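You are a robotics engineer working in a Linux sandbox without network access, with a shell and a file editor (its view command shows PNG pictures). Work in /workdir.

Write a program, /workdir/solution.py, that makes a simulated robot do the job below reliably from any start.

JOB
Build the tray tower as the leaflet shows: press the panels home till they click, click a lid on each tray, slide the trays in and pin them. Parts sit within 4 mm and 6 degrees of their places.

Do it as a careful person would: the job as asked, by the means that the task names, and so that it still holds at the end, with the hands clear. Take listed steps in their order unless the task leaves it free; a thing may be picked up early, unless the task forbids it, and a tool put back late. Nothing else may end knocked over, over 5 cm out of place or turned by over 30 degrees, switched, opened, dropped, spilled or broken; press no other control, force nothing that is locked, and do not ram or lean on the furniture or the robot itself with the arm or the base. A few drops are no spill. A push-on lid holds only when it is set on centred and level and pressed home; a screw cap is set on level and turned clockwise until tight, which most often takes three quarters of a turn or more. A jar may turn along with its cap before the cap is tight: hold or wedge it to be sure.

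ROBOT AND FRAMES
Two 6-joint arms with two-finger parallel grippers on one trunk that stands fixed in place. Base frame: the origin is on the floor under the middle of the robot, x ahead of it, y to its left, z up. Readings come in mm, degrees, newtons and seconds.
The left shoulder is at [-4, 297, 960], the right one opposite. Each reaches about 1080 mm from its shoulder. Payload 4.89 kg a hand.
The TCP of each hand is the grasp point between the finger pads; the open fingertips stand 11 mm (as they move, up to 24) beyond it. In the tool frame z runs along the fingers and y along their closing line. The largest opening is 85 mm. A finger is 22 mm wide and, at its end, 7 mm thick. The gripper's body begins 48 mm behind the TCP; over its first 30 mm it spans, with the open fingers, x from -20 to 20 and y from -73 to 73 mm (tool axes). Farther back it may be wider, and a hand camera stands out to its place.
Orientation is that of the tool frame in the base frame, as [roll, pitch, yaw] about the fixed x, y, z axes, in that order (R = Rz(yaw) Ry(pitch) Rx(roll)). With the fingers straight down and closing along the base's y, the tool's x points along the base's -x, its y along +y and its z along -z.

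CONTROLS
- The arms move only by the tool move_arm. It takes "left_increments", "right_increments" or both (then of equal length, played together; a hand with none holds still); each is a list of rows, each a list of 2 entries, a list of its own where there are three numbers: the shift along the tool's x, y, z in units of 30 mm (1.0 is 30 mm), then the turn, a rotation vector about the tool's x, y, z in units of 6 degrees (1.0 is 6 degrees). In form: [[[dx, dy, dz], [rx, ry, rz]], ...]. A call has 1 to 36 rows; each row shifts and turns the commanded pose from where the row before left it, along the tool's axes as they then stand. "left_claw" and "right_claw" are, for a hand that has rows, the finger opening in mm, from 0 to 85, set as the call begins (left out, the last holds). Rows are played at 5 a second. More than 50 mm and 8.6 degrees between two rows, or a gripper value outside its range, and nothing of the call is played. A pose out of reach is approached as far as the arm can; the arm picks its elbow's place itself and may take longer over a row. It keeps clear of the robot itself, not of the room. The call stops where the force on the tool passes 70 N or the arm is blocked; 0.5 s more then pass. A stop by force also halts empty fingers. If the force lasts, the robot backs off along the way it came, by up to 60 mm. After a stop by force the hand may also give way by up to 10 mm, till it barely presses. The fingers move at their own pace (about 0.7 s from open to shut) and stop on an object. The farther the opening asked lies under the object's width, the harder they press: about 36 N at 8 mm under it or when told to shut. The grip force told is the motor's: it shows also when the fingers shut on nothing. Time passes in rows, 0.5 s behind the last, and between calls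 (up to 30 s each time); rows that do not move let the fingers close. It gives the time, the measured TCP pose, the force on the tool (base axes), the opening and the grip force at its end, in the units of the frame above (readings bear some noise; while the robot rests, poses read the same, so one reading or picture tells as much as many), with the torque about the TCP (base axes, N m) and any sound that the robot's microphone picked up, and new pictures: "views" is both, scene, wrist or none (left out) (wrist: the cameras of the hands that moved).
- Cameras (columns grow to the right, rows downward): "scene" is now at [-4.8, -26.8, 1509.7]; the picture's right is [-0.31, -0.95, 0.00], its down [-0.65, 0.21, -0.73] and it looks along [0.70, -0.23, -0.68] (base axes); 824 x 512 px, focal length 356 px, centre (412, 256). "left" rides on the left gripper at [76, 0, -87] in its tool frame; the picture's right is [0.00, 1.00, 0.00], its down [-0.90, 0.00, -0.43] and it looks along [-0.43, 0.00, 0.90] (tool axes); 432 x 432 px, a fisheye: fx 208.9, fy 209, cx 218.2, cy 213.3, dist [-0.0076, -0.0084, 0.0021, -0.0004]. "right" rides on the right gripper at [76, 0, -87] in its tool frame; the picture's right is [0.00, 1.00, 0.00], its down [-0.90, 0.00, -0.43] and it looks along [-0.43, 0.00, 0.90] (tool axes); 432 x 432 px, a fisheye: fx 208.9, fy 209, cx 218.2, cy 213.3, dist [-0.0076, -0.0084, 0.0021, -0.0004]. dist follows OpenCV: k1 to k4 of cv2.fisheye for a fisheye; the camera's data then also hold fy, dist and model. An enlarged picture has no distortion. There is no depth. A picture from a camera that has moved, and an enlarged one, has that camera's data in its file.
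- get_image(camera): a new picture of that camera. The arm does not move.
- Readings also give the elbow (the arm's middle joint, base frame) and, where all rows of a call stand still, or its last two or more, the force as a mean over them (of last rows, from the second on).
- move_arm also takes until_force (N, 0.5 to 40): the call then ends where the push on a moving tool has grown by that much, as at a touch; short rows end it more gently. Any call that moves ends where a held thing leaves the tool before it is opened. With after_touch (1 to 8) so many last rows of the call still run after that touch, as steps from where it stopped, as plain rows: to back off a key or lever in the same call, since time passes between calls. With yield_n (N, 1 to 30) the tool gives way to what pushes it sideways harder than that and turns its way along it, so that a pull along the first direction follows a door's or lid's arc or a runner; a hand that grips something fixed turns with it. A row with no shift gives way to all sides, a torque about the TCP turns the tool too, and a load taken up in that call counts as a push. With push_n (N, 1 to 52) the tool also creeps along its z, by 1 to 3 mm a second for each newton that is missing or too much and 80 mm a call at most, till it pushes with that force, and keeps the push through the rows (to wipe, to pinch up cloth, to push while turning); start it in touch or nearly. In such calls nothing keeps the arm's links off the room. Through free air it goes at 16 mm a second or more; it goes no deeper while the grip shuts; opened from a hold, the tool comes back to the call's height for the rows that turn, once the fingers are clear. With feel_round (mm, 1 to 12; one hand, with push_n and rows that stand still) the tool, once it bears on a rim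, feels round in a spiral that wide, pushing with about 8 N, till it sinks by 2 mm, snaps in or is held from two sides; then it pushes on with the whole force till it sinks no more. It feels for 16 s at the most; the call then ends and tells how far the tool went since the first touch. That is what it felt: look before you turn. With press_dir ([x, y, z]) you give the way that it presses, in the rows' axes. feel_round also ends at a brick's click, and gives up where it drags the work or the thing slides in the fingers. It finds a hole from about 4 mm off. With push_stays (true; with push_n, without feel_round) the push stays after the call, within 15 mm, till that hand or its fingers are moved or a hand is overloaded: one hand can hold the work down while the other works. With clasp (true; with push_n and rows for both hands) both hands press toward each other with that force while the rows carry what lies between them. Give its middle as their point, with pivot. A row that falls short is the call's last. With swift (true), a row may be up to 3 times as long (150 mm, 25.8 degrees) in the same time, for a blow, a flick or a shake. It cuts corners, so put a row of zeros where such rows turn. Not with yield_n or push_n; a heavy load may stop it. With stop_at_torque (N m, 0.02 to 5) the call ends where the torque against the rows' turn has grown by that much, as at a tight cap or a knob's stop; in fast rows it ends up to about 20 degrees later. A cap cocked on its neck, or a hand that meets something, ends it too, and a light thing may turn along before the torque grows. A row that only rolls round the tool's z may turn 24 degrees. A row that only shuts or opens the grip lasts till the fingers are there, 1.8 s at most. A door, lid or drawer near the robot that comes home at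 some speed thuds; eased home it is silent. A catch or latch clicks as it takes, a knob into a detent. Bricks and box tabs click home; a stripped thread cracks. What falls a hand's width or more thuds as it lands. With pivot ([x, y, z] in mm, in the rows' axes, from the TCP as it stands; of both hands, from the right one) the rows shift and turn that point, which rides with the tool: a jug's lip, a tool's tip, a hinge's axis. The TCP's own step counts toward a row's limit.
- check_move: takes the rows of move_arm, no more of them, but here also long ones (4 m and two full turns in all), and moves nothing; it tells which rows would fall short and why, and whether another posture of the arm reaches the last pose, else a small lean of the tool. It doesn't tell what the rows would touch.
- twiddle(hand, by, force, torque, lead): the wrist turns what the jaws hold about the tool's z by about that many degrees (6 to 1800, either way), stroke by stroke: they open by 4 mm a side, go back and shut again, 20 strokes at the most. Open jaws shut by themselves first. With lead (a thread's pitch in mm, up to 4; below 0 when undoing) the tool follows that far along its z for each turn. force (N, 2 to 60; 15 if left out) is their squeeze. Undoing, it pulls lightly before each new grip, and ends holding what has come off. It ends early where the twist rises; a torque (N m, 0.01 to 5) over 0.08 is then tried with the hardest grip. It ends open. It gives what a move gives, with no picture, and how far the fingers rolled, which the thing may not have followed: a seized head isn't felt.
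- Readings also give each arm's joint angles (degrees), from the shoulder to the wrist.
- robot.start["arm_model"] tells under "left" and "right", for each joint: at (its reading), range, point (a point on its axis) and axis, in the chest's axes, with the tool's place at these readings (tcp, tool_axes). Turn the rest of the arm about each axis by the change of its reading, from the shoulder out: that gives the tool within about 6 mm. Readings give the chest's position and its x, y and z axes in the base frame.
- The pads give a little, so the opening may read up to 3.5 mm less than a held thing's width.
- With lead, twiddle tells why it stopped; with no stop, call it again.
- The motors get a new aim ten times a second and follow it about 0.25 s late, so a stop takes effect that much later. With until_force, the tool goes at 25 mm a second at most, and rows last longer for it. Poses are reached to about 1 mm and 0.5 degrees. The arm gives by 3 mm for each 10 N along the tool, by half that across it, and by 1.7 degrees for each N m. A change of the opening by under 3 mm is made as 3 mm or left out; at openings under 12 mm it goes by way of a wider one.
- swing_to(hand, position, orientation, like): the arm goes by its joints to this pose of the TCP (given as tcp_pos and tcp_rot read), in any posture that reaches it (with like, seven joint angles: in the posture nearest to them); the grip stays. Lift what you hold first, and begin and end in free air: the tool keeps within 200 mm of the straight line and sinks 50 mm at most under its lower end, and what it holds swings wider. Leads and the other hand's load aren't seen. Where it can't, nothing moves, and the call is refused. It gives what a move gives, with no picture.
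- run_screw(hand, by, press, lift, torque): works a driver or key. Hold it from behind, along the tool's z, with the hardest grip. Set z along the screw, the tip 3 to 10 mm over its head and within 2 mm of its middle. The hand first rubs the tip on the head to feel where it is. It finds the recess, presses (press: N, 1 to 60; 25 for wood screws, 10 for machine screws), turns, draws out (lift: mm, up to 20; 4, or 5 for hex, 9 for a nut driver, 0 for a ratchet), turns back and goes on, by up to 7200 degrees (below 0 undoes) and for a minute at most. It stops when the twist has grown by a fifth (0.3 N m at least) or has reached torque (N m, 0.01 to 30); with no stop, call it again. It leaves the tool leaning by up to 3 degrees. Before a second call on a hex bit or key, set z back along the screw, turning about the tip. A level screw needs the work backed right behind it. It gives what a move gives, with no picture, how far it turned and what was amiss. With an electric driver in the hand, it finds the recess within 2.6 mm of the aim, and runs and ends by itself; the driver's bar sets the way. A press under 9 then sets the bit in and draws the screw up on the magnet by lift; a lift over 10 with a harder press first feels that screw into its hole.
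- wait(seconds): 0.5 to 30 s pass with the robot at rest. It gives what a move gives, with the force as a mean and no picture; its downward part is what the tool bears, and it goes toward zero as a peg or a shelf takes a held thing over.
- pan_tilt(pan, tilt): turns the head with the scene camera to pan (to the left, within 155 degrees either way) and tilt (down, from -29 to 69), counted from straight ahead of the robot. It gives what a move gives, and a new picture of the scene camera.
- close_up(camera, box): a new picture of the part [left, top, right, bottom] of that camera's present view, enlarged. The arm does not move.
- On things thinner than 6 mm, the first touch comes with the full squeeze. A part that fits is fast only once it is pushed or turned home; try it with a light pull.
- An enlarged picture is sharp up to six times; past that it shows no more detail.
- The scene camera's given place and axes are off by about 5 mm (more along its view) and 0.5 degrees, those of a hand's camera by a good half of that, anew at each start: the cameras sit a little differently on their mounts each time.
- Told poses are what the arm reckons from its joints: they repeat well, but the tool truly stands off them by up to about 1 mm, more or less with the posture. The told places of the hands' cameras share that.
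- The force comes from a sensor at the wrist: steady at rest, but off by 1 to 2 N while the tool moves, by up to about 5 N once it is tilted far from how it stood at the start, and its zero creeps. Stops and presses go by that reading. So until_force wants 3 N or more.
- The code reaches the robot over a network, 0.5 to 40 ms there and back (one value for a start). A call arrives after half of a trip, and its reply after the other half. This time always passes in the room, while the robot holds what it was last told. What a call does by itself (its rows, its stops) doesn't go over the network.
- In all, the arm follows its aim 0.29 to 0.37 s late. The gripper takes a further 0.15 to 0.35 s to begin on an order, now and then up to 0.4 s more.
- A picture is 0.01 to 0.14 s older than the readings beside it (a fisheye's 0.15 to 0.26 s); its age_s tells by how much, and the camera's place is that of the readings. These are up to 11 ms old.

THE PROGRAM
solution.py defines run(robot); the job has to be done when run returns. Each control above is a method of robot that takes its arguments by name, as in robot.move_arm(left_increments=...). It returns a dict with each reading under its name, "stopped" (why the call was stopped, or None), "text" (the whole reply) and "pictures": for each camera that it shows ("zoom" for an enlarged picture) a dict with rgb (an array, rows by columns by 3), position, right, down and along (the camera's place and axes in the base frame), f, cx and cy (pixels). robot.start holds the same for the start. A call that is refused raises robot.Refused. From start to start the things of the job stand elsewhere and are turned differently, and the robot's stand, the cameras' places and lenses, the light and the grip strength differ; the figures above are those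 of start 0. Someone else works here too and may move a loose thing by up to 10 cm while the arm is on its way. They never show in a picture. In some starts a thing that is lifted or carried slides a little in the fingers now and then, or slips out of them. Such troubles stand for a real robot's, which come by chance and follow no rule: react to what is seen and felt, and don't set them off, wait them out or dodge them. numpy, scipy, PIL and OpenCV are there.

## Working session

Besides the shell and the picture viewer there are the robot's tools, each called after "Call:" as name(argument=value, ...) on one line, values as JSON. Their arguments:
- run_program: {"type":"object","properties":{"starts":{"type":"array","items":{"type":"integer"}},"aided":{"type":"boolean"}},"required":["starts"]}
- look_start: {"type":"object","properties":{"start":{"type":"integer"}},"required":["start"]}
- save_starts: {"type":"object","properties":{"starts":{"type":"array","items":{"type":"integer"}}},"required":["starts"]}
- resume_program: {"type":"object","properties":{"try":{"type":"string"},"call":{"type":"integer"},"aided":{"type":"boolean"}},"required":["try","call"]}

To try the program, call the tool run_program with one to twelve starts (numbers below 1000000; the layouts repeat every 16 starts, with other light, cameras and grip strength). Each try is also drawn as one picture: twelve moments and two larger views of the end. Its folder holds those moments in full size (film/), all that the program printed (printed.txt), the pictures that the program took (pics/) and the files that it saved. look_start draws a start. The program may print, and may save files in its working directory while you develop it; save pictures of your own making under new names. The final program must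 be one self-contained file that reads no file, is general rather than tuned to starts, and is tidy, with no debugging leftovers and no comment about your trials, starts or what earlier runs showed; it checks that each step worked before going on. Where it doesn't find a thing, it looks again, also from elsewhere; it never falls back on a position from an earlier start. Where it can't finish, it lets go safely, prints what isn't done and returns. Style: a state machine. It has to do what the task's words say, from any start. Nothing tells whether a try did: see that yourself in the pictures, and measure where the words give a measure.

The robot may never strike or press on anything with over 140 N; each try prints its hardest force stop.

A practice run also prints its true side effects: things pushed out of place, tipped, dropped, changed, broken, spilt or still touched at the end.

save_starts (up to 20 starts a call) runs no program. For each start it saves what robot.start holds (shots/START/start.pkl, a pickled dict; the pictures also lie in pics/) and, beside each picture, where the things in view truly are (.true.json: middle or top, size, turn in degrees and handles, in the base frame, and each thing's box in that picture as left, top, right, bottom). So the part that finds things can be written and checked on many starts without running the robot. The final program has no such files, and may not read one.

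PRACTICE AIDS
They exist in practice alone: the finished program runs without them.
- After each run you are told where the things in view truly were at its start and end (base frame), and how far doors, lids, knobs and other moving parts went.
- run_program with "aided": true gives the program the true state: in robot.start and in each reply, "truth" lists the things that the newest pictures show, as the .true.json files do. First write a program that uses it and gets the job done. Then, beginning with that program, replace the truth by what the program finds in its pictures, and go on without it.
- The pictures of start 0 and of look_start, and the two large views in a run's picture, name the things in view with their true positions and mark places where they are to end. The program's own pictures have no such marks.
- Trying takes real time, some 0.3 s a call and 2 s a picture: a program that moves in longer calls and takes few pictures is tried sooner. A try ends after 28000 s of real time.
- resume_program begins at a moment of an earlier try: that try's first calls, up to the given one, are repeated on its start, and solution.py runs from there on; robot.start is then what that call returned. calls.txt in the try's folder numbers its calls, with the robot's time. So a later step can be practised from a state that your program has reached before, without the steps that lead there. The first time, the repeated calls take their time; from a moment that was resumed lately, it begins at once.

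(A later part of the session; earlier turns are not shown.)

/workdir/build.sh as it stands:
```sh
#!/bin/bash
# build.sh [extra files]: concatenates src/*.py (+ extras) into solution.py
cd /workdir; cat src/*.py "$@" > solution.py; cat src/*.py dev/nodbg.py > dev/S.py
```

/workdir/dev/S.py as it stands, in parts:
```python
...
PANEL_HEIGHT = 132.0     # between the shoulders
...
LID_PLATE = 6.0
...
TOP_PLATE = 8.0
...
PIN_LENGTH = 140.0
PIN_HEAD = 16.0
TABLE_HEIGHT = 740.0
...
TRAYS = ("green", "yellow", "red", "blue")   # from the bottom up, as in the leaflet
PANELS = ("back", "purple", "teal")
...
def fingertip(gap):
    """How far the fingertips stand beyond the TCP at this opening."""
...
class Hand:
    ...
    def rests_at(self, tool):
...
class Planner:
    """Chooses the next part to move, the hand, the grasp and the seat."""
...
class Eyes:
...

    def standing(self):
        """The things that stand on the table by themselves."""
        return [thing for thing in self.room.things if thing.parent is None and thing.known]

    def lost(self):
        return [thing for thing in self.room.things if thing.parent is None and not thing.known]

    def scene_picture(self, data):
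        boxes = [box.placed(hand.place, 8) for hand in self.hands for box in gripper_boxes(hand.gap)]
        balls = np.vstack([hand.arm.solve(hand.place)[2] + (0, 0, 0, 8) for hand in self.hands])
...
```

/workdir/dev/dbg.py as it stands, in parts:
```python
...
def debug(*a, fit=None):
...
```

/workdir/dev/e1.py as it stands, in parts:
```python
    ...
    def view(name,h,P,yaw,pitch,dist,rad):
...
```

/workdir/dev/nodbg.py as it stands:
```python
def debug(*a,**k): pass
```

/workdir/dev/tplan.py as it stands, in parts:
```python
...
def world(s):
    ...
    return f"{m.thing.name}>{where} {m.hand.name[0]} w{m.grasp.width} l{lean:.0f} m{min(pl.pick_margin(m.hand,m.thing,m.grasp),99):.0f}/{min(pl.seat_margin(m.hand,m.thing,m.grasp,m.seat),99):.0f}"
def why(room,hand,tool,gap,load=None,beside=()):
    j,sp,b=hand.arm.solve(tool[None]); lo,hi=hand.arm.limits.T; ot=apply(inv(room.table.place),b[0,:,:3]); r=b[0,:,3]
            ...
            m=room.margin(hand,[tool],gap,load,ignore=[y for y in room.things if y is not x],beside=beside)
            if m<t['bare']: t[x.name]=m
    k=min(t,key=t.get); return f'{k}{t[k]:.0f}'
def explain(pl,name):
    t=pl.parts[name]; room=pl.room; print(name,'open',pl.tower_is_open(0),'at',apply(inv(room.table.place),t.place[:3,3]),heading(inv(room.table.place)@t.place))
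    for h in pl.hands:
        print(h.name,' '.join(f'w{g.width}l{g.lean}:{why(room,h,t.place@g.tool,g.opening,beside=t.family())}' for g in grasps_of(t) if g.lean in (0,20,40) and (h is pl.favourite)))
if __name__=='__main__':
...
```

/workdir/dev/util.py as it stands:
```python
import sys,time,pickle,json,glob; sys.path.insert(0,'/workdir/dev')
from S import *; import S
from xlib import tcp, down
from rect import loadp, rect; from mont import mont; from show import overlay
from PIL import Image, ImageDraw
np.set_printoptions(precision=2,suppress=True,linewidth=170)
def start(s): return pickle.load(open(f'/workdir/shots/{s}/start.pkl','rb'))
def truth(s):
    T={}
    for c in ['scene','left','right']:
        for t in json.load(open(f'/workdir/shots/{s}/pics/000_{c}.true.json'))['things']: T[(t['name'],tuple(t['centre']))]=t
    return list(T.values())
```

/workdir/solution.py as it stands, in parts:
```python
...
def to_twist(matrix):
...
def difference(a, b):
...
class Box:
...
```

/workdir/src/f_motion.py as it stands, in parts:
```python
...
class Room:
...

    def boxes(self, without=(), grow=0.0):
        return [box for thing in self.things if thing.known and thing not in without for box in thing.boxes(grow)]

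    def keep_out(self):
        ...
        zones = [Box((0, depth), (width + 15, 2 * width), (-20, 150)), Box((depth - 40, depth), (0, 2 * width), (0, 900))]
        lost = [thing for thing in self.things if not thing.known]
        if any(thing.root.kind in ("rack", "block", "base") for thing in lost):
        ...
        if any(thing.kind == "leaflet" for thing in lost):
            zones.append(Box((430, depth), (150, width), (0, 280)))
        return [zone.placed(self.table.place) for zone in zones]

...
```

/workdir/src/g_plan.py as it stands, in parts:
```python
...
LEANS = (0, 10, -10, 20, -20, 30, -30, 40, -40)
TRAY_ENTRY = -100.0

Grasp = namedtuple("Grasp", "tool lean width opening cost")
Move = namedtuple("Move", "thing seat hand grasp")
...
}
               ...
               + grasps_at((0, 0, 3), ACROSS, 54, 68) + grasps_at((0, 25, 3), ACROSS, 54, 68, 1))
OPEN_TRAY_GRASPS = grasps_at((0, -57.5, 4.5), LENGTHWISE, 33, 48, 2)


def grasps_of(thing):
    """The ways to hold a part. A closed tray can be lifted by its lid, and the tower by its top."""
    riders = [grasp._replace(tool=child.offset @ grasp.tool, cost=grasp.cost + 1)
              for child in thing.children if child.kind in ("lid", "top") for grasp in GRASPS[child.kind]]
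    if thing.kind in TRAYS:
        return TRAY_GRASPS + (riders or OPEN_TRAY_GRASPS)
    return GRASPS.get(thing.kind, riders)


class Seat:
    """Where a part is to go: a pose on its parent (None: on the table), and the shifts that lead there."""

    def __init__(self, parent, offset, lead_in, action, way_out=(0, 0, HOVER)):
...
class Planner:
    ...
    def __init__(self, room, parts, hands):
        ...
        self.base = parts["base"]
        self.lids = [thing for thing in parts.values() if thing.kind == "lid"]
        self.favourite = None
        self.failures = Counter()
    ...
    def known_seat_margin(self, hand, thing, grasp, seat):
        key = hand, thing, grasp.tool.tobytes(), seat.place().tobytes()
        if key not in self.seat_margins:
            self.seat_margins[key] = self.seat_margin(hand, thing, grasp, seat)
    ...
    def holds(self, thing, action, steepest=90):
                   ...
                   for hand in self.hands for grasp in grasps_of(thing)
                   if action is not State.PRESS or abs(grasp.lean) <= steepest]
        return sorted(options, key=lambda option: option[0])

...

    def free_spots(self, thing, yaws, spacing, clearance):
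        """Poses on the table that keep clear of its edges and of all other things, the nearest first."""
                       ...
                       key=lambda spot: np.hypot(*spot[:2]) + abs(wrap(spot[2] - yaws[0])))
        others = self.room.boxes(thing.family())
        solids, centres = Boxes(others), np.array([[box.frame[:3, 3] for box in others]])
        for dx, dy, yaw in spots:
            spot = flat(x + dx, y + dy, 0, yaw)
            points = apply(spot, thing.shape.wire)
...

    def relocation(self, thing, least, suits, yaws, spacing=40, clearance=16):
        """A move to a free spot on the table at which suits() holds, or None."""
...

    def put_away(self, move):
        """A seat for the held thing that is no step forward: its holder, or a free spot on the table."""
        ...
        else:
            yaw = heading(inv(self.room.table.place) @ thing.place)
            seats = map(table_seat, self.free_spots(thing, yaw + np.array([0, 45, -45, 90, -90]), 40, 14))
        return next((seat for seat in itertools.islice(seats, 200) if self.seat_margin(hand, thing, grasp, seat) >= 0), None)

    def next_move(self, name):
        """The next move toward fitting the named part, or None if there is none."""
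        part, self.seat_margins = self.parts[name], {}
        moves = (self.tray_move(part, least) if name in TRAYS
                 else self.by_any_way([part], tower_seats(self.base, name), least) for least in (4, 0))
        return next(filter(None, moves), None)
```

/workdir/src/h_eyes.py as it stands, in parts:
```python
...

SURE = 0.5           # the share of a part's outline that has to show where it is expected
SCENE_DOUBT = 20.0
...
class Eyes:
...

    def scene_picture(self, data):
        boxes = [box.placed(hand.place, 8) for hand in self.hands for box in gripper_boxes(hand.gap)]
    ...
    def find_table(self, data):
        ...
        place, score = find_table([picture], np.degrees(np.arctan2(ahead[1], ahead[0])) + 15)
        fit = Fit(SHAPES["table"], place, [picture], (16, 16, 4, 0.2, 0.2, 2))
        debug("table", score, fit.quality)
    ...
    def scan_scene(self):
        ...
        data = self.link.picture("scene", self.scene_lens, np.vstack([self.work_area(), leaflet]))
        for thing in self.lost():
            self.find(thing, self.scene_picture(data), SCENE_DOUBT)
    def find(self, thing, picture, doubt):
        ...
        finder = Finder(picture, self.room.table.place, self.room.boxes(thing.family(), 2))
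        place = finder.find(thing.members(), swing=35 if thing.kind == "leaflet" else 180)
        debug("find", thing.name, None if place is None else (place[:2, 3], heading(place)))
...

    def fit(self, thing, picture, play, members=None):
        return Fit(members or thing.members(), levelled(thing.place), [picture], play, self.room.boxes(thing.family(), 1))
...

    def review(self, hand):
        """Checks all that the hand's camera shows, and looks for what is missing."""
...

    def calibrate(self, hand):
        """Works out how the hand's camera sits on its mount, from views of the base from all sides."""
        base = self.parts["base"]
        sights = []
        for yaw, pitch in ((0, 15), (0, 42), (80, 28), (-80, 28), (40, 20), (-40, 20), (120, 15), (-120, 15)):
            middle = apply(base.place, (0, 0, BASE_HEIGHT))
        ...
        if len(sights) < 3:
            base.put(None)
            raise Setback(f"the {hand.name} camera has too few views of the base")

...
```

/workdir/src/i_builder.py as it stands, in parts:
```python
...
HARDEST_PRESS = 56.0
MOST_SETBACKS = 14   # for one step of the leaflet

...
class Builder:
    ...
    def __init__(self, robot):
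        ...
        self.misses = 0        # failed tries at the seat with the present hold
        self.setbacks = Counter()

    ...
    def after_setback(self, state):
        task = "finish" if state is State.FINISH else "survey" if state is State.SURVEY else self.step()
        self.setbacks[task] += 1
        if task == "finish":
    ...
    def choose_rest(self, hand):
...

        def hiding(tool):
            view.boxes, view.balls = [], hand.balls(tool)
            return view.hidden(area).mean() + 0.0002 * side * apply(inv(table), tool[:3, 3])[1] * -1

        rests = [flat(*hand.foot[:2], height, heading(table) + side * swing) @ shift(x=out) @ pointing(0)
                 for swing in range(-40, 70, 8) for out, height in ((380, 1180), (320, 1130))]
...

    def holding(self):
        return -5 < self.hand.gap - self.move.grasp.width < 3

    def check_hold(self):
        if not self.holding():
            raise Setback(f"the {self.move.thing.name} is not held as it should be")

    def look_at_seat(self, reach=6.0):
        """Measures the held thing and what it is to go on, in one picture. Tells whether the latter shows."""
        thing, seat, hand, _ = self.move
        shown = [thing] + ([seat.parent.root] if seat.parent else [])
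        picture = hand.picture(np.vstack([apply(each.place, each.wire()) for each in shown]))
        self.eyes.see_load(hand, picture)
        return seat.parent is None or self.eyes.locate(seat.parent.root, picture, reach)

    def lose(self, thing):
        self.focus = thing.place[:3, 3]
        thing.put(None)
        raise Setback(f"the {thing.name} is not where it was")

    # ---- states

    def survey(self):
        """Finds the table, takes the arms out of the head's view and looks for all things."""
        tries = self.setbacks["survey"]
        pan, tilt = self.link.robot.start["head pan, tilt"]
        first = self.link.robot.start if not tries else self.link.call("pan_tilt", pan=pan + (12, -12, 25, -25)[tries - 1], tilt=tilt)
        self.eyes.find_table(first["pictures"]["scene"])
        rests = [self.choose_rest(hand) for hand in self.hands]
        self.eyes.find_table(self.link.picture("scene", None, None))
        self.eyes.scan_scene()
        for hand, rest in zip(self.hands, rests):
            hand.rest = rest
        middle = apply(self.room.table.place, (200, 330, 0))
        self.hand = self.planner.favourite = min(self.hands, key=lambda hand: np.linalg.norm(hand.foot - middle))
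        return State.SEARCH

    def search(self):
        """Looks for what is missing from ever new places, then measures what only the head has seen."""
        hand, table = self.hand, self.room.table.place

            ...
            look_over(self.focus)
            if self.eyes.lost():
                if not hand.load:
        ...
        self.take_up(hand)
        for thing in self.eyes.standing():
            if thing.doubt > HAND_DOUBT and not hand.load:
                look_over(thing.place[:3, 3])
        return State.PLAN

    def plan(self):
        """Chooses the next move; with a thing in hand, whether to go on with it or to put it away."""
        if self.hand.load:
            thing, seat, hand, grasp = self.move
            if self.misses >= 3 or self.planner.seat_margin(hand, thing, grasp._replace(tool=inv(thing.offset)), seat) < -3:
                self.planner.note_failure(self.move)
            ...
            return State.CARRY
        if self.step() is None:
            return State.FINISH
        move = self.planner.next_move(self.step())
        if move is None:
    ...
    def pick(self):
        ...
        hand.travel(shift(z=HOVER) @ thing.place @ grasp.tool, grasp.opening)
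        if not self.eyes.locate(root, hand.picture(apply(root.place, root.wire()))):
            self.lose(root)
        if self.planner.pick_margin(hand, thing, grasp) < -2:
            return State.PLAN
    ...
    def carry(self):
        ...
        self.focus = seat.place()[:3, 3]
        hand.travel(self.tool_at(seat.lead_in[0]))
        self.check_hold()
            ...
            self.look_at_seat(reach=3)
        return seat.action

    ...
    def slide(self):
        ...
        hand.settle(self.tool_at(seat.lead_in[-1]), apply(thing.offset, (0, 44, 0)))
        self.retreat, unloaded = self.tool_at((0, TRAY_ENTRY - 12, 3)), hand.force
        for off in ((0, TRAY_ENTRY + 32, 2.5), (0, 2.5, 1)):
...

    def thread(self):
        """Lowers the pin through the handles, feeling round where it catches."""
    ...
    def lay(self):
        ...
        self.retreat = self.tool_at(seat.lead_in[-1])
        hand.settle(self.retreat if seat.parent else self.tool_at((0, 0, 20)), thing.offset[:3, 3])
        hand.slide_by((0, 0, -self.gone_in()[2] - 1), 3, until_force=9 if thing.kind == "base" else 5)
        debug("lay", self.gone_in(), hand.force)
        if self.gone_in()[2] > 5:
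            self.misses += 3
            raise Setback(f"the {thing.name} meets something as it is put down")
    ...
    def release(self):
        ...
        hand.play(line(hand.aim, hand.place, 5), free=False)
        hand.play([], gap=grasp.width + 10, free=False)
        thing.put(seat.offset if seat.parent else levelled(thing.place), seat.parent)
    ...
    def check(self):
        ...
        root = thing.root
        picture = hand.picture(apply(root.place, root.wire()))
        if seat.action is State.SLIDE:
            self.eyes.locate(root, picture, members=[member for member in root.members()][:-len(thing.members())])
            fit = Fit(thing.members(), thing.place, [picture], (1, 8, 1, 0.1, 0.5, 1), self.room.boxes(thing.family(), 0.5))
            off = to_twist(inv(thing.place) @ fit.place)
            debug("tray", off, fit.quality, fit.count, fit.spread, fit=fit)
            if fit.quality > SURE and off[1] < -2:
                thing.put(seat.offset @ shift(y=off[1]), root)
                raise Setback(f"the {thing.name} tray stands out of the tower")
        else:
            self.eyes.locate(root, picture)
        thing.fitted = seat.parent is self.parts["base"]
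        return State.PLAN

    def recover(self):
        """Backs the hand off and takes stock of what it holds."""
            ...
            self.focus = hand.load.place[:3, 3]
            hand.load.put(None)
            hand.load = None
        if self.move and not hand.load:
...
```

```bash
cd /workdir; python3 - <<'E'
p='src/g_plan.py'; s=open(p).read()
s=s.replace('''OPEN_TRAY_GRASPS = grasps_at((0, -57.5, 4.5), LENGTHWISE, 33, 48, 2)
''','''OPEN_TRAY_GRASPS = (grasps_at((0, -57.5, 4.5), LENGTHWISE, 33, 48, 2) + grasps_at((0, 42.5, 4.5), LENGTHWISE, 3, 20, 6)
                    + grasps_at((25.5, 0, 4.5), ACROSS, 3, 20, 6) + grasps_at((-25.5, 0, 4.5), ACROSS, 3, 20, 6))
''')
old=s[s.index('def grasps_of(thing):'):s.index('class Seat:')]
new='''def grasps_of(thing):
    """The ways to hold a part. A closed tray can be lifted by its lid, and the base by its top or else by a panel."""
    handles = ([child for child in thing.children if child.kind in ("lid", "top")]
               or [child for child in thing.children if child.kind in PANELS])
    riders = [grasp._replace(tool=child.offset @ grasp.tool, cost=grasp.cost + 1)
              for child in handles for grasp in GRASPS[child.kind]]
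    if thing.kind in TRAYS:
        return TRAY_GRASPS + (riders or OPEN_TRAY_GRASPS)
    return GRASPS.get(thing.kind, riders)


'''
s=s.replace(old,new)
s=s.replace('''        key = hand, thing, grasp.tool.tobytes(), seat.place().tobytes()
''','''        scene = tuple(other.offset.tobytes() for other in self.room.standing() if other is not thing)
        key = hand, thing, grasp.tool.tobytes(), seat.offset.tobytes(), scene
''')
old=s[s.index('    def free_spots(self'):s.index('        others = self.room.boxes(thing.family())')]
new='''    def can_pick(self, things, least):
        return any(self.pick_margin(hand, thing, grasp) >= least
                   for thing in things for _, hand, grasp in self.holds(thing, State.LAY))

    def free_spots(self, thing, best_yaw):
        """Poses on the table that keep clear of its edges and of all other things, the nearest first."""
        table = self.room.table.place
        x, y, _ = apply(inv(table), thing.place[:3, 3])
        spacing, clearance = (20, 8) if thing is self.base else (40, 16)
        steps = spacing * np.arange(-16, 17)
        spots = sorted(itertools.product(steps, steps, range(-180, 180, 30)),
                       key=lambda spot: np.hypot(*spot[:2]) + abs(spot[2]))
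'''
s=s.replace(old,new).replace('spot = flat(x + dx, y + dy, 0, yaw)','spot = flat(x + dx, y + dy, 0, best_yaw + yaw)')
old=s[s.index('    def relocation(self'):s.index('    def put_away(self')]
new='''    def relocation(self, thing, least, suits):
        """A move to a free spot on the table at which suits() holds, or None."""
        holds = [(self.pick_margin(hand, thing, grasp), cost, hand, grasp)
                 for cost, hand, grasp in self.holds(thing, State.LAY)]
        holds = sorted((hold for hold in holds if hold[0] >= least), key=lambda hold: hold[1] - min(hold[0], AMPLE))
        for place in itertools.islice(self.free_spots(thing, FACING), 800 if holds else 0):
            seat = table_seat(place)
            move = next((Move(thing, seat, hand, grasp) for _, _, hand, grasp in holds[:10]
                         if self.seat_margin(hand, thing, grasp, seat) >= least + 2), None)
            if move:
                with thing.imagined(place):
                    good = suits()
                if good and self.has_way(move):
                    return move
        return None

    def stands_well(self, thing, least):
        """Whether a tray can go straight into the tower, or the tower can take all that is still out."""
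        if thing.kind in TRAYS:
            return self.direct([thing], tower_seats(self.base, thing.kind), least) is not None
        return thing is not self.base or not self.parts["top"].fitted or all(
            self.can_seat(self.parts[name], tower_seats(self.base, name), least)
            for name in TRAYS + ("pin",) if not self.parts[name].fitted)

    def clearings(self, things, least):
        """Moves that take a neighbour out of the way of the hand that is to pick up one of the things."""
        for other in self.room.standing():
            if other not in things and grasps_of(other):
                with other.imagined(shift(z=-TABLE_HEIGHT)):
                    helps = self.can_pick(things, least + 4)
                if helps:
                    yield self.relocation(other, least, lambda: self.can_pick(things, least + 4)
                                          and self.stands_well(other, least + 2))

    def options(self, things, seats, least):
        """Moves toward getting one of the things into one of the seats, the plainest first; None for each that fails."""
        host, roomy = seats[0].parent, least + 2
        if not self.stands_well(self.base, least):
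            yield self.relocation(self.base, least, lambda: self.stands_well(self.base, least + 6))
        yield self.direct(things, seats, least, steepest=30 if least else 90)
        if not self.can_pick(things, least):
            yield from self.clearings(things, least)
        elif things[0].parent is not None:
            yield self.relocation(host, least, lambda: self.direct(things, seats, roomy, steepest=20))
        elif self.can_seat(things[0], seats, roomy, steepest=20):
            for thing in things:
                yield self.relocation(thing, least, lambda: self.direct([thing], seats, roomy, steepest=20))
        else:
            if not self.can_pick([host], least):
                yield from self.clearings([host], least)
            yield self.relocation(host, least, lambda: self.can_seat(things[0], seats, least + 6, steepest=20)
                                  and self.stands_well(host, roomy))

'''
s=s.replace(old,new)
s=s.replace('''            yaw = heading(inv(self.room.table.place) @ thing.place)
            seats = map(table_seat, self.free_spots(thing, yaw + np.array([0, 45, -45, 90, -90]), 40, 14))
''','''            seats = map(table_seat, self.free_spots(thing, heading(inv(self.room.table.place) @ thing.place)))
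''')
old=s[s.index('        part, self.seat_margins = self.parts[name], {}'):]
new='''        part, self.seat_margins = self.parts[name], {}
        things, seats = [part], tower_seats(self.base, name)
        if name in TRAYS and not part.children:
            things, seats = [thing for thing in self.room.standing() if thing.kind == "lid"], lid_seats(part)
        return next((move for least in (4, 0) for move in self.options(things, seats, least) if move), None)
'''
s=s.replace(old,new)
s=s.replace('''        self.lids = [thing for thing in parts.values() if thing.kind == "lid"]
''','')
s=s.replace('''TRAY_ENTRY = -100.0
''','''TRAY_ENTRY = -100.0
FACING = -90.0      # on the table, the heading of a tray or the tower whose front is toward the robot
''')
open(p,'w').write(s)
p='src/f_motion.py'; s=open(p).read()
s=s.replace('''    def boxes(self, without=(), grow=0.0):
''','''    def standing(self):
        """The things that stand on the table by themselves."""
        return [thing for thing in self.things if thing.parent is None and thing.known]

    def missing(self):
        return [thing for thing in self.things if thing.parent is None and not thing.known]

    def boxes(self, without=(), grow=0.0):
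''')
old=s[s.index('        lost = [thing for thing in self.things'):s.index('            zones.append(Box((430')]
new='''        missing = {thing.kind for thing in self.missing()}
        if missing & {"rack", "block", "base"}:
            zones.append(Box((0, depth), (0, width), (-20, 185)))
        if "leaflet" in missing:
'''
s=s.replace(old,new)
open(p,'w').write(s)
E
sed -i 's/pl.tower_is_open(0)/pl.stands_well(pl.base,0)/' dev/tplan.py
./build.sh dev/dbg.py; cd dev; (timeout 550 python3 tplan.py 0 1 2 3 4 5 6 7 > /tmp/p1.txt 2>&1 &  timeout 550 python3 tplan.py 8 9 10 11 12 13 14 15 > /tmp/p2.txt 2>&1; wait); cat /tmp/p1.txt /tmp/p2.txt | sed 's/>base//g; s/lid /L/g' | sed -E 's/[A-Za-z0-9>]+ [rl] w[0-9]+ l-?[0-2]?[0-9] m[1-3][0-9]\/[1-3][0-9](; |$)/./g'
```

```text
blue open True at [191.35 250.74  -0.24] -87.19114158431631
left 
right w26l0:bare20 w26l20:bare22 w26l40:bare21 w26l0:joint13 w26l20:joint6 w26l40:joint-3 w54l0:bare30 w54l20:bare30 w54l40:bare30 w54l0:joint9 w54l20:joint3 w54l40:joint-5 w54l0:bare30 w54l20:bare30 w54l40:bare30 w54l0:joint8 w54l20:joint2 w54l40:joint-5 w33l0:blue-20 w33l20:blue-16 w33l40:blue-20 w33l0:blue-20 w33l20:blue-16 w33l40:wall-62 w3l0:blue-28 w3l20:blue-24 w3l40:top-34 w3l0:blue-28 w3l20:blue-24 w3l40:wall-66 w3l0:blue-28 w3l20:blue-24 w3l40:blue-24 w3l0:blue-28 w3l20:blue-24 w3l40:blue-24 w3l0:blue-28 w3l20:blue-24 w3l40:blue-24 w3l0:blue-28 w3l20:blue-24 w3l40:blue-24
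0 5s ..teal r w6 l-30 m25/30; .base>TABLE(0,-180) r w44 l0 m30/23; .green>TABLE(0,-10) r w36 l10 m24/27; green r w26 l35 m13/20; ..red>TABLE(57,85) r w33 l30 m20/9; ..blue NONE!!!; .
1 2s ........L2>red l w36 l30 m30/16; red>TABLE(57,-14) l w36 l30 m16/30; ....
2 2s ........L4>red r w36 l30 m30/24; red>TABLE(0,-29) r w36 l30 m24/14; red r w26 l30 m16/16; L3>blue r w12 l30 m20/24; ..
3 2s .........red>TABLE(0,-46) r w36 l20 m21/8; ..blue>TABLE(57,-81) r w54 l10 m30/22; ..
4 2s .......yellow r w26 l15 m9/16; L2>red r w36 l30 m30/24; red>TABLE(0,56) r w36 l40 m20/17; .L3>blue r w36 l30 m5/24; ..
5 4s back r w6 l30 m18/30; ....green>TABLE(57,-34) r w36 l30 m24/21; green r w26 l30 m16/16; ..red>TABLE(80,38) r w3 l40 m17/20; L2>red r w36 l30 m26/24; red r w26 l30 m16/16; L3>blue r w12 l30 m17/24; ..
6 2s ........L3>red r w36 l30 m19/24; red>TABLE(40,-33) r w36 l30 m24/30; ....
7 3s .....green>TABLE(40,-29) r w36 l30 m24/22; ...L1>red r w36 l30 m30/13; red>TABLE(57,-28) r w36 l40 m20/30; .L3>TABLE(89,60) r w36 l40 m24/30; ...
blue open True at [156.72 238.86  -0.58] -89.92439083271645
left 
right w26l0:bare19 w26l20:bare22 w26l40:bare20 w26l0:joint-5 w26l20:joint-9 w26l40:joint-14 w54l0:bare30 w54l20:bare30 w54l40:bare30 w54l0:joint-7 w54l20:joint-11 w54l40:joint-15 w54l0:bare30 w54l20:bare30 w54l40:bare30 w54l0:joint-8 w54l20:joint-11 w54l40:joint-15 w33l0:blue-20 w33l20:blue-16 w33l40:blue-20 w33l0:blue-20 w33l20:blue-16 w33l40:wall-71 w3l0:blue-28 w3l20:blue-24 w3l40:blue-24 w3l0:blue-28 w3l20:blue-24 w3l40:wall-80 w3l0:blue-28 w3l20:blue-24 w3l40:blue-24 w3l0:blue-28 w3l20:blue-24 w3l40:blue-24 w3l0:blue-28 w3l20:blue-24 w3l40:blue-24 w3l0:blue-28 w3l20:blue-24 w3l40:blue-24
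8 3s ..base>TABLE(0,-177) r w6 l0 m30/13; teal r w6 l30 m29/30; ..green>TABLE(40,-1) r w36 l10 m24/20; green r w26 l40 m11/24; ..red>TABLE(57,119) r w33 l40 m5/8; ..blue NONE!!!; .
9 4s ....base>TABLE(20,-109) r w14 l0 m20/29; .green>TABLE(0,-31) r w36 l20 m24/25; ...L1>TABLE(179,-63) r w12 l40 m17/19; ..L3>TABLE(80,54) r w12 l40 m30/28; ...
10 4s ..teal r w6 l30 m10/30; .base>TABLE(0,-97) r w14 l0 m20/26; .green>TABLE(40,-29) r w36 l30 m24/30; ...red>TABLE(80,-1) r w33 l40 m27/17; ..L3>blue r w36 l30 m25/24; blue>TABLE(0,-94) r w54 l0 m30/20; ..
11 3s .......yellow>TABLE(0,169) r w54 l0 m21/20; .red>TABLE(80,86) r w3 l30 m20/9; .red r w26 l15 m5/16; ...
blue open True at [234.54 261.24  -0.89] -85.2247697057636
left 
right w26l0:bare18 w26l20:bare21 w26l40:bare19 w26l0:joint2 w26l20:joint-3 w26l40:joint-9 w54l0:bare29 w54l20:bare30 w54l40:bare29 w54l0:joint-1 w54l20:joint-5 w54l40:joint-11 w54l0:bare29 w54l20:bare30 w54l40:bare28 w54l0:joint-2 w54l20:joint-6 w54l40:reach-19 w33l0:blue-20 w33l20:blue-16 w33l40:blue-20 w33l0:blue-20 w33l20:blue-16 w33l40:wall-68 w3l0:blue-28 w3l20:blue-24 w3l40:blue-24 w3l0:blue-28 w3l20:blue-24 w3l40:wall-67 w3l0:blue-28 w3l20:blue-24 w3l40:blue-24 w3l0:blue-28 w3l20:blue-24 w3l40:blue-24 w3l0:blue-28 w3l20:blue-24 w3l40:blue-24 w3l0:blue-28 w3l20:blue-24 w3l40:blue-24
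12 4s back l w6 l30 m30/27; ....green r w26 l35 m8/20; .yellow>TABLE(0,150) r w54 l0 m30/20; .L3>red r w36 l30 m30/22; red>TABLE(0,-45) r w36 l30 m22/9; red r w26 l40 m18/24; blue NONE!!!; .
13 2s ........L3>red r w36 l30 m30/24; red>TABLE(57,103) r w36 l40 m20/11; ....
14 2s .....green r w26 l30 m15/16; ..L3>red r w36 l30 m13/24; red>TABLE(40,-31) r w36 l30 m24/30; ....
15 2s .....green l w26 l25 m22/9; ...red l w26 l35 m7/20; L4>blue l w12 l30 m30/21; blue>TABLE(40,-95) l w36 l30 m22/14; ..
```

```bash
cd /workdir/dev; python3 - <<'E'
s=open('tplan.py').read()
s=s.replace("t=pl.parts[name]; room=pl.room;","t=pl.parts[name]; room=pl.room\n    if name in TRAYS and not t.children: t=[x for x in room.standing() if x.kind=='lid'][0]\n    name=t.name;")
s=s.replace("if g.lean in (0,20,40) and (h is pl.favourite)","if g.lean in (0,20,40,-20,-40) and (h is pl.favourite)")
s=s.replace("beside=t.family())","beside=t.family(),skip=t)").replace("def why(room,hand,tool,gap,load=None,beside=()):","def why(room,hand,tool,gap,load=None,beside=(),skip=None):").replace("            if m<t['bare']:","            if m<t['bare'] and x is not skip:")
open('tplan.py','w').write(s)
E
python3 tplan.py 0 8 12 | grep -v '^[0-9]'; python3 -c "
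from util import *
m=start(0)['arm_model']['right']; print(m['range'])"
```

```text
lid 1 open True at [457.85  93.06   0.13] -2.1910967947517994
left 
right w12l0:wall-72 w12l20:wall-146 w12l-20:reach-31 w12l40:wall-215 w12l-40:reach-33 w12l0:wall-72 w12l20:reach-31 w12l-20:wall-146 w12l40:reach-33 w12l-40:wall-215 w36l0:wall-72 w36l20:wall-67 w36l-20:reach-130 w36l40:wall-66 w36l-40:reach-224 w36l0:wall-72 w36l20:reach-130 w36l-20:wall-67 w36l40:reach-224 w36l-40:wall-66
lid 3 open True at [479.94  72.28  -0.92] -29.92449725101895
left 
right w12l0:wall-96 w12l20:wall-158 w12l-20:reach-43 w12l40:wall-213 w12l-40:reach-86 w12l0:wall-96 w12l20:reach-43 w12l-20:wall-158 w12l40:reach-86 w12l-40:wall-213 w36l0:wall-96 w36l20:wall-59 w36l-20:wall-138 w36l40:wall-27 w36l-40:reach-179 w36l0:wall-96 w36l20:wall-138 w36l-20:wall-59 w36l40:reach-179 w36l-40:wall-27
lid 1 open True at [441.92  88.11  -1.16] 1.7750849550988896
left 
right w12l0:wall-83 w12l20:wall-157 w12l-20:joint-18 w12l40:wall-226 w12l-40:joint-18 w12l0:wall-83 w12l20:joint-18 w12l-20:wall-157 w12l40:joint-18 w12l-40:wall-226 w36l0:wall-83 w36l20:wall-83 w36l-20:reach-109 w36l40:wall-87 w36l-40:reach-202 w36l0:wall-83 w36l20:reach-109 w36l-20:wall-83 w36l40:reach-202 w36l-40:wall-87
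[[-170.0, 170.0], [-95.0, 112.0], [0.0, 0.0], [2.0, 164.0], [-66.0, 273.0], [-170.0, 170.0], [-175.0, 175.0]]
```

```bash
cd /workdir/dev; cat > t2.py <<'E'
from tplan import *
for s,n in ((0,'lid 1'),(8,'lid 3'),(12,'lid 1')):
    link,parts,room,hands=world(s); T=room.table.place; h=hands[1]; hands[0].rests_at(flat(200,500,1200,0)@pointing(0))
    t=min((x for x in room.standing() if x.kind=='lid'),key=lambda x:-apply(inv(T),x.place[:3,3])[0]+apply(inv(T),x.place[:3,3])[1]); pl=Planner(room,parts,hands)
    print(s,apply(inv(T),t.place[:3,3]),heading(inv(T)@t.place))
    for lean in (10,20,30,40,50):
        print(lean,' '.join(f'{y}:{pl.pick_margin(h,t,g):.0f}' for y in range(-90,1,10) for g in grasps_at((0,0,7.3),[y-heading(inv(T)@t.place)],12,28,leans=[lean])))
E
python3 t2.py
```

```text
0 [457.85  93.06   0.13] -2.1910967947517994
10 -90:-36 -80:-35 -70:-36 -60:-39 -50:-43 -40:-47 -30:-52 -20:-58 -10:-64 0:-71
20 -90:-32 -80:-18 -70:-3 -60:-7 -50:-14 -40:-23 -30:-34 -20:-45 -10:-58 0:-70
30 -90:-29 -80:-18 -70:12 -60:23 -50:12 -40:-2 -30:-17 -20:-34 -10:-52 0:-70
40 -90:-28 -80:-2 -70:18 -60:23 -50:27 -40:18 -30:-2 -20:-24 -10:-48 0:-71
50 -90:-30 -80:-7 -70:7 -60:15 -50:13 -40:7 -30:7 -20:-17 -10:-45 0:-74
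8 [479.94  72.28  -0.92] -29.92449725101895
10 -90:-59 -80:-59 -70:-61 -60:-63 -50:-67 -40:-71 -30:-77 -20:-83 -10:-89 0:-95
20 -90:-22 -80:-23 -70:-26 -60:-32 -50:-39 -40:-48 -30:-58 -20:-70 -10:-82 0:-95
30 -90:-0 -80:11 -70:6 -60:-2 -50:-13 -40:-26 -30:-42 -20:-59 -10:-76 0:-95
40 -90:-0 -80:26 -70:21 -60:20 -50:12 -40:-6 -30:-26 -20:-49 -10:-72 0:-96
50 -90:-3 -80:6 -70:5 -60:-2 -50:-2 -40:6 -30:-14 -20:-41 -10:-69 0:-98
12 [441.92  88.11  -1.16] 1.7750849550988896
10 -90:-45 -80:-45 -70:-47 -60:-49 -50:-53 -40:-58 -30:-63 -20:-69 -10:-75 0:-82
20 -90:-18 -80:-9 -70:-12 -60:-18 -50:-25 -40:-34 -30:-45 -20:-56 -10:-68 0:-81
30 -90:-18 -80:8 -70:20 -60:12 -50:1 -40:-12 -30:-28 -20:-45 -10:-63 0:-81
40 -90:-18 -80:13 -70:28 -60:27 -50:26 -40:8 -30:-12 -20:-35 -10:-58 0:-82
50 -90:-18 -80:13 -70:6 -60:5 -50:6 -40:9 -30:1 -20:-27 -10:-55 0:-84
```

```bash
cd /workdir; python3 - <<'E'
p='src/g_plan.py'; s=open(p).read()
old=s[s.index('Grasp = namedtuple('):s.index('TRAY_GRASPS = (')]
new='''Grasp = namedtuple("Grasp", "tool lean width opening cost askew")
Move = namedtuple("Move", "thing seat hand grasp")


def grasps_at(spot, yaws, width, opening, cost=0.0, leans=LEANS, askew=False):
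    """Tool poses in a part's frame that pinch it at the spot, with the pads' lowest corner at the spot's height."""
    def tool(yaw, lean):
        tips = shift(np.clip(0.24 * lean, -7, 7), 0, 11 * abs(np.sin(np.radians(lean))))
        return shift(*spot) @ turn("z", yaw) @ tips @ pointing(0, lean) @ shift(z=-fingertip(width))

    return [Grasp(tool(yaw, lean), lean, width, opening, cost + max(0.1 * lean, -0.15 * lean), askew)
            for yaw in yaws for lean in leans]


def knob_grasps(height, width, length):
    """Pinches of an oblong knob. Those askew may turn the part; they only serve to fetch it from a corner."""
    spot = (0, 0, height)
    return (grasps_at(spot, ACROSS, width, width + 17) + grasps_at(spot, LENGTHWISE, length, length + 17, 2)
            + grasps_at(spot, (70, 110, -70, -110), width, width + 26, 9, LEANS[3:], askew=True)
            + grasps_at(spot, (20, 160, -20, -160), length, length + 17, 11, LEANS[3:], askew=True))


ACROSS, LENGTHWISE = (90, -90), (0, 180)
GRASPS = {
    **dict.fromkeys(PANELS, grasps_at((0, 0, PANEL_HEIGHT - 22), ACROSS, 6, 24)),
    "top": knob_grasps(TOP_PLATE + 3, 14, 44),
    "lid": knob_grasps(LID_PLATE + 1.3, 12, 36),
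    "pin": grasps_at((0, 0, PIN_LENGTH - PIN_HEAD + 2), range(0, 360, 30), 18, 38),
}
'''
s=s.replace(old,new)
s=s.replace('''              for child in handles for grasp in GRASPS[child.kind]]
''','''              for child in handles for grasp in GRASPS[child.kind] if not grasp.askew]
''')
s=s.replace('''                   if action is not State.PRESS or abs(grasp.lean) <= steepest]
''','''                   if action is not State.PRESS or (abs(grasp.lean) <= steepest and not grasp.askew)]
''')
open(p,'w').write(s)
E
./build.sh dev/dbg.py; cd dev; python3 tplan.py 0 8 12 2>&1 | sed 's/>base//g; s/lid /L/g' | cut -c1-900
```

```text
0 4s back l w6 l10 m30/30; purple r w6 l-10 m10/30; teal r w6 l-30 m25/30; top r w14 l0 m25/24; base>TABLE(0,-180) r w44 l0 m30/23; L2>green r w36 l10 m22/20; green>TABLE(0,-10) r w36 l10 m24/27; green r w26 l35 m13/20; L4>yellow r w36 l10 m30/20; yellow r w26 l15 m16/16; red>TABLE(57,85) r w33 l30 m20/9; L3>red r w12 l20 m26/22; red r w26 l15 m24/16; L1>TABLE(57,2) r w12 l40 m13/14; L1>blue r w12 l20 m9/24; blue r w26 l10 m22/20; pin r w18 l0 m30/16
8 3s back r w6 l20 m16/30; purple r w6 l0 m10/24; base>TABLE(0,-177) r w6 l0 m30/13; teal r w6 l30 m29/30; top r w14 l0 m30/24; L1>green r w36 l10 m30/20; green>TABLE(40,-1) r w36 l10 m24/20; green r w26 l40 m11/24; L2>yellow r w12 l0 m16/20; yellow r w26 l15 m20/16; red>TABLE(57,119) r w33 l40 m5/8; L4>red r w12 l20 m20/21; red r w26 l15 m24/16; L3>TABLE(89,-60) r w36 l40 m11/17; L3>blue r w36 l20 m13/24; blue r w26 l10 m21/20; pin r w18 l0 m30/16
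12 3s back l w6 l30 m30/27; purple r w6 l10 m20/30; teal l w6 l10 m30/26; top r w14 l0 m30/24; L2>green r w36 l10 m30/20; green r w26 l35 m8/20; L4>yellow r w12 l0 m30/20; yellow>TABLE(0,150) r w54 l0 m30/20; yellow r w26 l15 m24/16; L3>red r w36 l30 m30/22; red>TABLE(0,-45) r w36 l30 m22/9; red r w26 l40 m18/24; L1>TABLE(57,-2) r w12 l30 m19/30; L1>blue r w12 l20 m24/24; blue r w26 l10 m20/20; pin r w18 l0 m30/16
```

```bash
cd /workdir; python3 - <<'E'
p='src/h_eyes.py'; s=open(p).read()
old=s[s.index('SURE = 0.5'):s.index('    def scene_picture(')]
new='''SURE = 0.6           # the share of a part's silhouette that has to show where it is expected
EXACT = 1.5          # the doubt that a close look leaves at the most
HAND_DOUBT = 6.0
SCENE_DOUBT = 20.0
OVERVIEWS = [(yaw, pitch, distance) for distance in (340, 420) for pitch in (10, 25, 40, 55)
             for yaw in (0, 35, -35, 80, -80)]
FRONT_VIEWS = list(itertools.product((0, 25, -25, 60, -60), (18, 30, 42), (300, 350, 400)))


class Sight(Enum):
    THERE = auto()
    GONE = auto()
    UNCLEAR = auto()


def verdict(fit):
    return Sight.UNCLEAR if fit.silhouette < 22 else Sight.THERE if fit.quality > SURE else Sight.GONE


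class Eyes:
    """Finds the things with the three cameras and keeps their places up to date."""

    def __init__(self, link, room, parts, hands):
        self.link, self.room, self.hands = link, room, hands
        self.base = parts["base"]
        self.scene_lens = Picture(link.robot.start["pictures"]["scene"])

'''
s=s.replace(old,new)
s=s.replace('Fit(SHAPES["table"], place, [picture],','Fit(self.room.table.members(), place, picture,').replace('in self.lost()','in self.room.missing()')
s=s.replace('finder.find(thing.members(), swing','finder.find(thing.members(), thing.last, swing')
old=s[s.index('    def fit(self, thing'):s.index('    def calibrate(')]
new='''    def fit(self, thing, picture, play):
        return Fit(thing.members(), levelled(thing.place), picture, play, self.room.boxes(thing.family(), 1))

    def locate(self, thing, picture, reach=10.0):
        """Measures a thing near where it is thought to stand, and keeps a result that is exact or clearly new."""
        reach += thing.doubt
        fit = self.fit(thing, picture, (reach, reach, 1.5, 0.1, 0.1, 2 + reach / 3))
        debug("locate", thing.name, to_twist(inv(thing.place) @ fit.place)[[0, 1, 2, 5]], fit.quality, fit.agreement, fit.silhouette, fit.spread[[0, 1, 5]], fit=fit)
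        doubt = 3 * fit.spread[:2].max()
        moved = difference(thing.place, fit.place)[0] > doubt + thing.doubt + 3
        if verdict(fit) is Sight.THERE and (moved or doubt < max(thing.doubt, EXACT)):
            thing.put(fit.place)
            thing.doubt = doubt if doubt > EXACT else 0.0
        return verdict(fit)

    def see_load(self, hand, picture):
        """Measures how the held thing sits in the fingers, where it may have slid or tipped."""
        load = hand.load
        firm, slid = (Fit(load.members(), load.place, picture, play, frame=hand.place)
                      for play in ((1.5, 0.7, 1.5, 0.4, 1, 0.4), (14, 0.7, 14, 0.4, 16, 0.4)))
        fit = slid if slid.agreement > firm.agreement + 0.08 else firm
        debug("load", load.name, "slid" if fit is slid else "firm", to_twist(inv(hand.place) @ fit.place @ inv(load.offset)), fit.quality, firm.agreement, slid.agreement, fit.silhouette, fit=fit)
        if verdict(fit) is Sight.THERE:
            load.put(inv(hand.place) @ fit.place, hand)
        return verdict(fit)

    def see_tray(self, tray, picture):
        """Measures how far a tray has gone into the tower."""
        fit = Fit(tray.members(), tray.place, picture, (1, 14, 0.5, 0.1, 0.3, 1), self.room.boxes(tray.family(), 0.5))
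        debug("tray", tray.name, to_twist(inv(tray.place) @ fit.place), fit.quality, fit.agreement, fit.count, fit.spread[:3], fit=fit)
        if fit.count > 20 and fit.agreement > 0.5:
            tray.put(tray.offset @ shift(y=to_twist(inv(tray.place) @ fit.place)[1]), tray.parent)

    def tower_picture(self, hand):
        """A picture of the tower from above its front, where nothing in the hand hides it."""
        if not hand.face(apply(self.base.place, (0, -50, 30)), FRONT_VIEWS, heading(self.base.place) + 90):
            raise Setback(f"the {hand.name} camera gets no view of the tower's front")
        return hand.picture(apply(self.base.place, self.base.wire()))

    def review(self, hand):
        """Checks all that the hand's camera shows well, and looks for what is missing."""
        picture = hand.picture()
        for thing in self.room.standing() + [self.room.table] if hand.calibrated else ():
            if thing.kind in ("leaflet", "table"):
                if thing.doubt:
                    self.locate(thing, picture, 0)
            elif picture.scale(thing.place[:3, 3]) > 0.38 and self.locate(thing, picture) is Sight.GONE:
                thing.go_missing()
        for thing in self.room.missing():
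            self.find(thing, picture, HAND_DOUBT)

'''
s=s.replace(old,new).replace('''        base = self.parts["base"]
        sights''','''        base, sights = self.base, []
        sights''').replace('''        sights = []
        for yaw''','''        for yaw''').replace('            base.put(None)\n','            base.go_missing()\n')
open(p,'w').write(s)

p='src/i_builder.py'; s=open(p).read()
s=s.replace('MOST_SETBACKS = 14   # for one step of the leaflet','MOST_TRIES = 24   # moves and setbacks for one step of the leaflet')
s=s.replace('self.setbacks = Counter()','self.tries = Counter()').replace('self.setbacks[','self.tries[').replace('MOST_SETBACKS','MOST_TRIES')
old=s[s.index('        def hiding(tool):'):s.index('        rests = [flat(')]
new='''        def hiding(tool):
            view.boxes, view.balls = [], hand.balls(tool)
            return view.hidden(area).mean() - 0.0002 * side * apply(inv(table), tool[:3, 3])[1]

'''
s=s.replace(old,new)
s=s.replace('            hand.rest = rest\n','            hand.rests_at(rest)\n').replace('self.eyes.lost()','self.room.missing()').replace('self.eyes.standing()','self.room.standing()')
old=s[s.index('    def holding(self):'):s.index('    # ---- states')]
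new='''    def holding(self):
        grasp, gap = self.move.grasp, self.hand.gap
        return 8 < gap < grasp.opening - 3 if grasp.askew else max(1.2, grasp.width - 5) < gap < grasp.width + 3

    def check_hold(self):
        if not self.holding():
            raise Setback(f"the {self.move.thing.name} is not held as it should be")

    def confirm(self, thing, picture):
        """Makes sure that the place of a thing is known exactly."""
        if self.eyes.locate(thing, picture) is Sight.GONE:
            self.focus = thing.place[:3, 3]
            thing.go_missing()
            raise Setback(f"the {thing.name} is not where it was")
        if thing.doubt > 2 * EXACT:
            raise Setback(f"the {thing.name} does not show well")

    def look_at_seat(self):
        """Measures the held thing and what it is to go on, in one picture."""
        thing, seat, hand, _ = self.move
        self.check_hold()
        host = seat.parent and seat.parent.root
        picture = hand.picture(np.vstack([apply(each.place, each.wire()) for each in (thing, host) if each]))
        if self.eyes.see_load(hand, picture) is Sight.GONE and seat.action is not State.LAY:
            self.misses += 1
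            raise Setback(f"the {thing.name} does not sit in the fingers as it should")
        if host and seat.action is not State.SLIDE:
            self.confirm(host, picture)

    def set_down(self):
        """Lowers the held thing until something bears it. Tells whether that is its seat."""
        unloaded = self.hand.force
        while self.gone_in()[2] > -5:
            self.hand.slide_by((0, 0, -np.clip(self.gone_in()[2] + 0.5, 1.5, 5)), 2)
            debug("down", self.gone_in(), self.hand.force - unloaded)
            self.check_hold()
            if (self.hand.force - unloaded)[2] > 2.5:
                return self.gone_in()[2] < 5
        return False

'''
s=s.replace(old,new)
s=s.replace('''        if self.step() is None:
            return State.FINISH
        move =''','''        self.tries[self.step()] += 1
        if self.step() is None or self.tries[self.step()] > MOST_TRIES:
            return State.FINISH
        move =''')
s=s.replace('''        if not self.eyes.locate(root, hand.picture(apply(root.place, root.wire()))):
            self.lose(root)
''','''        self.confirm(root, hand.picture(apply(root.place, root.wire())))
''')
old=s[s.index('        hand.travel(self.tool_at(seat.lead_in[0]))'):s.index('        return seat.action')]
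new='''        if seat.action is State.SLIDE:
            self.confirm(seat.parent, self.eyes.tower_picture(hand))
        hand.travel(self.tool_at(seat.lead_in[0]))
        self.look_at_seat()
        for off in seat.lead_in[1:]:
            self.retreat = self.tool_at(seat.lead_in[0])
            if hand.play(line(hand.aim, self.retreat, 10) + line(self.retreat, self.tool_at(off), 8)):
                raise Setback(f"the {thing.name} does not get to its seat")
            self.look_at_seat()
'''
s=s.replace(old,new)
old=s[s.index('        self.retreat, unloaded = self.tool_at((0, TRAY_ENTRY - 12, 3))'):s.index('    def thread(self)')]
new='''        self.retreat = self.tool_at((0, TRAY_ENTRY - 12, 3))
        for off in ((0, TRAY_ENTRY + 36, 2.5), (0, 2.5, 1.5)):
            stopped = hand.slide_by(base.place[:3, :3] @ (off - self.gone_in()), 5, until_force=7)
            debug("slide", self.gone_in(), hand.force @ base.place[:3, :3], stopped)
            self.check_hold()
            if (stopped and self.gone_in()[1] < -2) or (off[1] < 0 and self.eyes.tower_gives_way(hand)):
                self.misses += 1
                raise Setback(f"the {thing.name} tray catches in the tower")
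        if not self.set_down():
            self.misses += 1
            raise Setback(f"the rails do not bear the {thing.name} tray")
        return State.RELEASE

'''
s=s.replace(old,new)
old=s[s.index('        hand.settle(self.retreat if seat.parent'):s.index('            self.misses += 3')]
new='''        hand.settle(self.retreat if seat.parent else self.tool_at((0, 0, 20)), thing.offset[:3, 3])
        if not self.set_down():
'''
s=s.replace(old,new).replace('hand.play([], gap=grasp.width + 10, free=False)','hand.play([], gap=hand.gap + 10, free=False)').replace('''        thing, seat, hand, grasp = self.move
        hand.play(line(hand.aim, hand.place, 5)''','''        thing, seat, hand, _ = self.move
        hand.play(line(hand.aim, hand.place, 5)''')
old=s[s.index('        picture = hand.picture(apply(root.place, root.wire()))\n        if seat.action is State.SLIDE'):s.index('    def recover(self)')]
new='''        if seat.action is State.SLIDE:
            picture = self.eyes.tower_picture(hand)
            self.confirm(root, picture)
            self.eyes.see_tray(thing, picture)
            if thing.offset[1, 3] < seat.offset[1, 3] - 2:
                raise Setback(f"the {thing.name} tray stands out of the tower")
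            thing.fitted = True
        else:
            thing.fitted = seat.parent is self.parts["base"]
            self.confirm(root, hand.picture(apply(root.place, root.wire())))
        return State.PLAN

'''
s=s.replace(old,new)
s=s.replace('''            hand.load.put(None)
''','''            hand.load.go_missing()
''').replace('''            return State.PLAN
        return State.SEARCH

    def finish''','''            return State.PLAN
        hand.rise(200)
        return State.SEARCH

    def finish''')
open(p,'w').write(s)

p='src/h_eyes.py'; s=open(p).read()
s=s.replace('''    def review(self, hand):''','''    def tower_gives_way(self, hand):
        """Whether the tower shows farther back than it stood, as when a tray pushes it along."""
        base = self.base
        fit = Fit(base.members(), base.place @ shift(y=12), hand.picture(apply(base.place, base.wire())),
                  (2, 18, 0.5, 0.1, 0.1, 2), self.room.boxes(base.family(), 1))
        debug("midway", "base", to_twist(inv(base.place) @ fit.place), fit.quality, fit.agreement, fit.count, fit.spread[:3], fit=fit)
        return fit.agreement > 0.5 and fit.spread[1] < 2 and to_twist(inv(base.place) @ fit.place)[1] > 12

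    def review(self, hand):''')
open(p,'w').write(s)
E
./build.sh dev/dbg.py; python3 -m pyflakes solution.py 2>/dev/null | head; python3 -c "import ast;ast.parse(open('solution.py').read())"; grep -n "base, sights" -A4 src/h_eyes.py
```

```text
129:        base, sights = self.base, []
130-        for yaw, pitch in ((0, 15), (0, 42), (80, 28), (-80, 28), (40, 20), (-40, 20), (120, 15), (-120, 15)):
131-            middle = apply(base.place, (0, 0, BASE_HEIGHT))
132-            views = [(yaw, pitch + more, distance) for distance in (250, 320) for more in (0, 12, -12)]
133-            if len(sights) < 5 and hand.face(middle, views):
```

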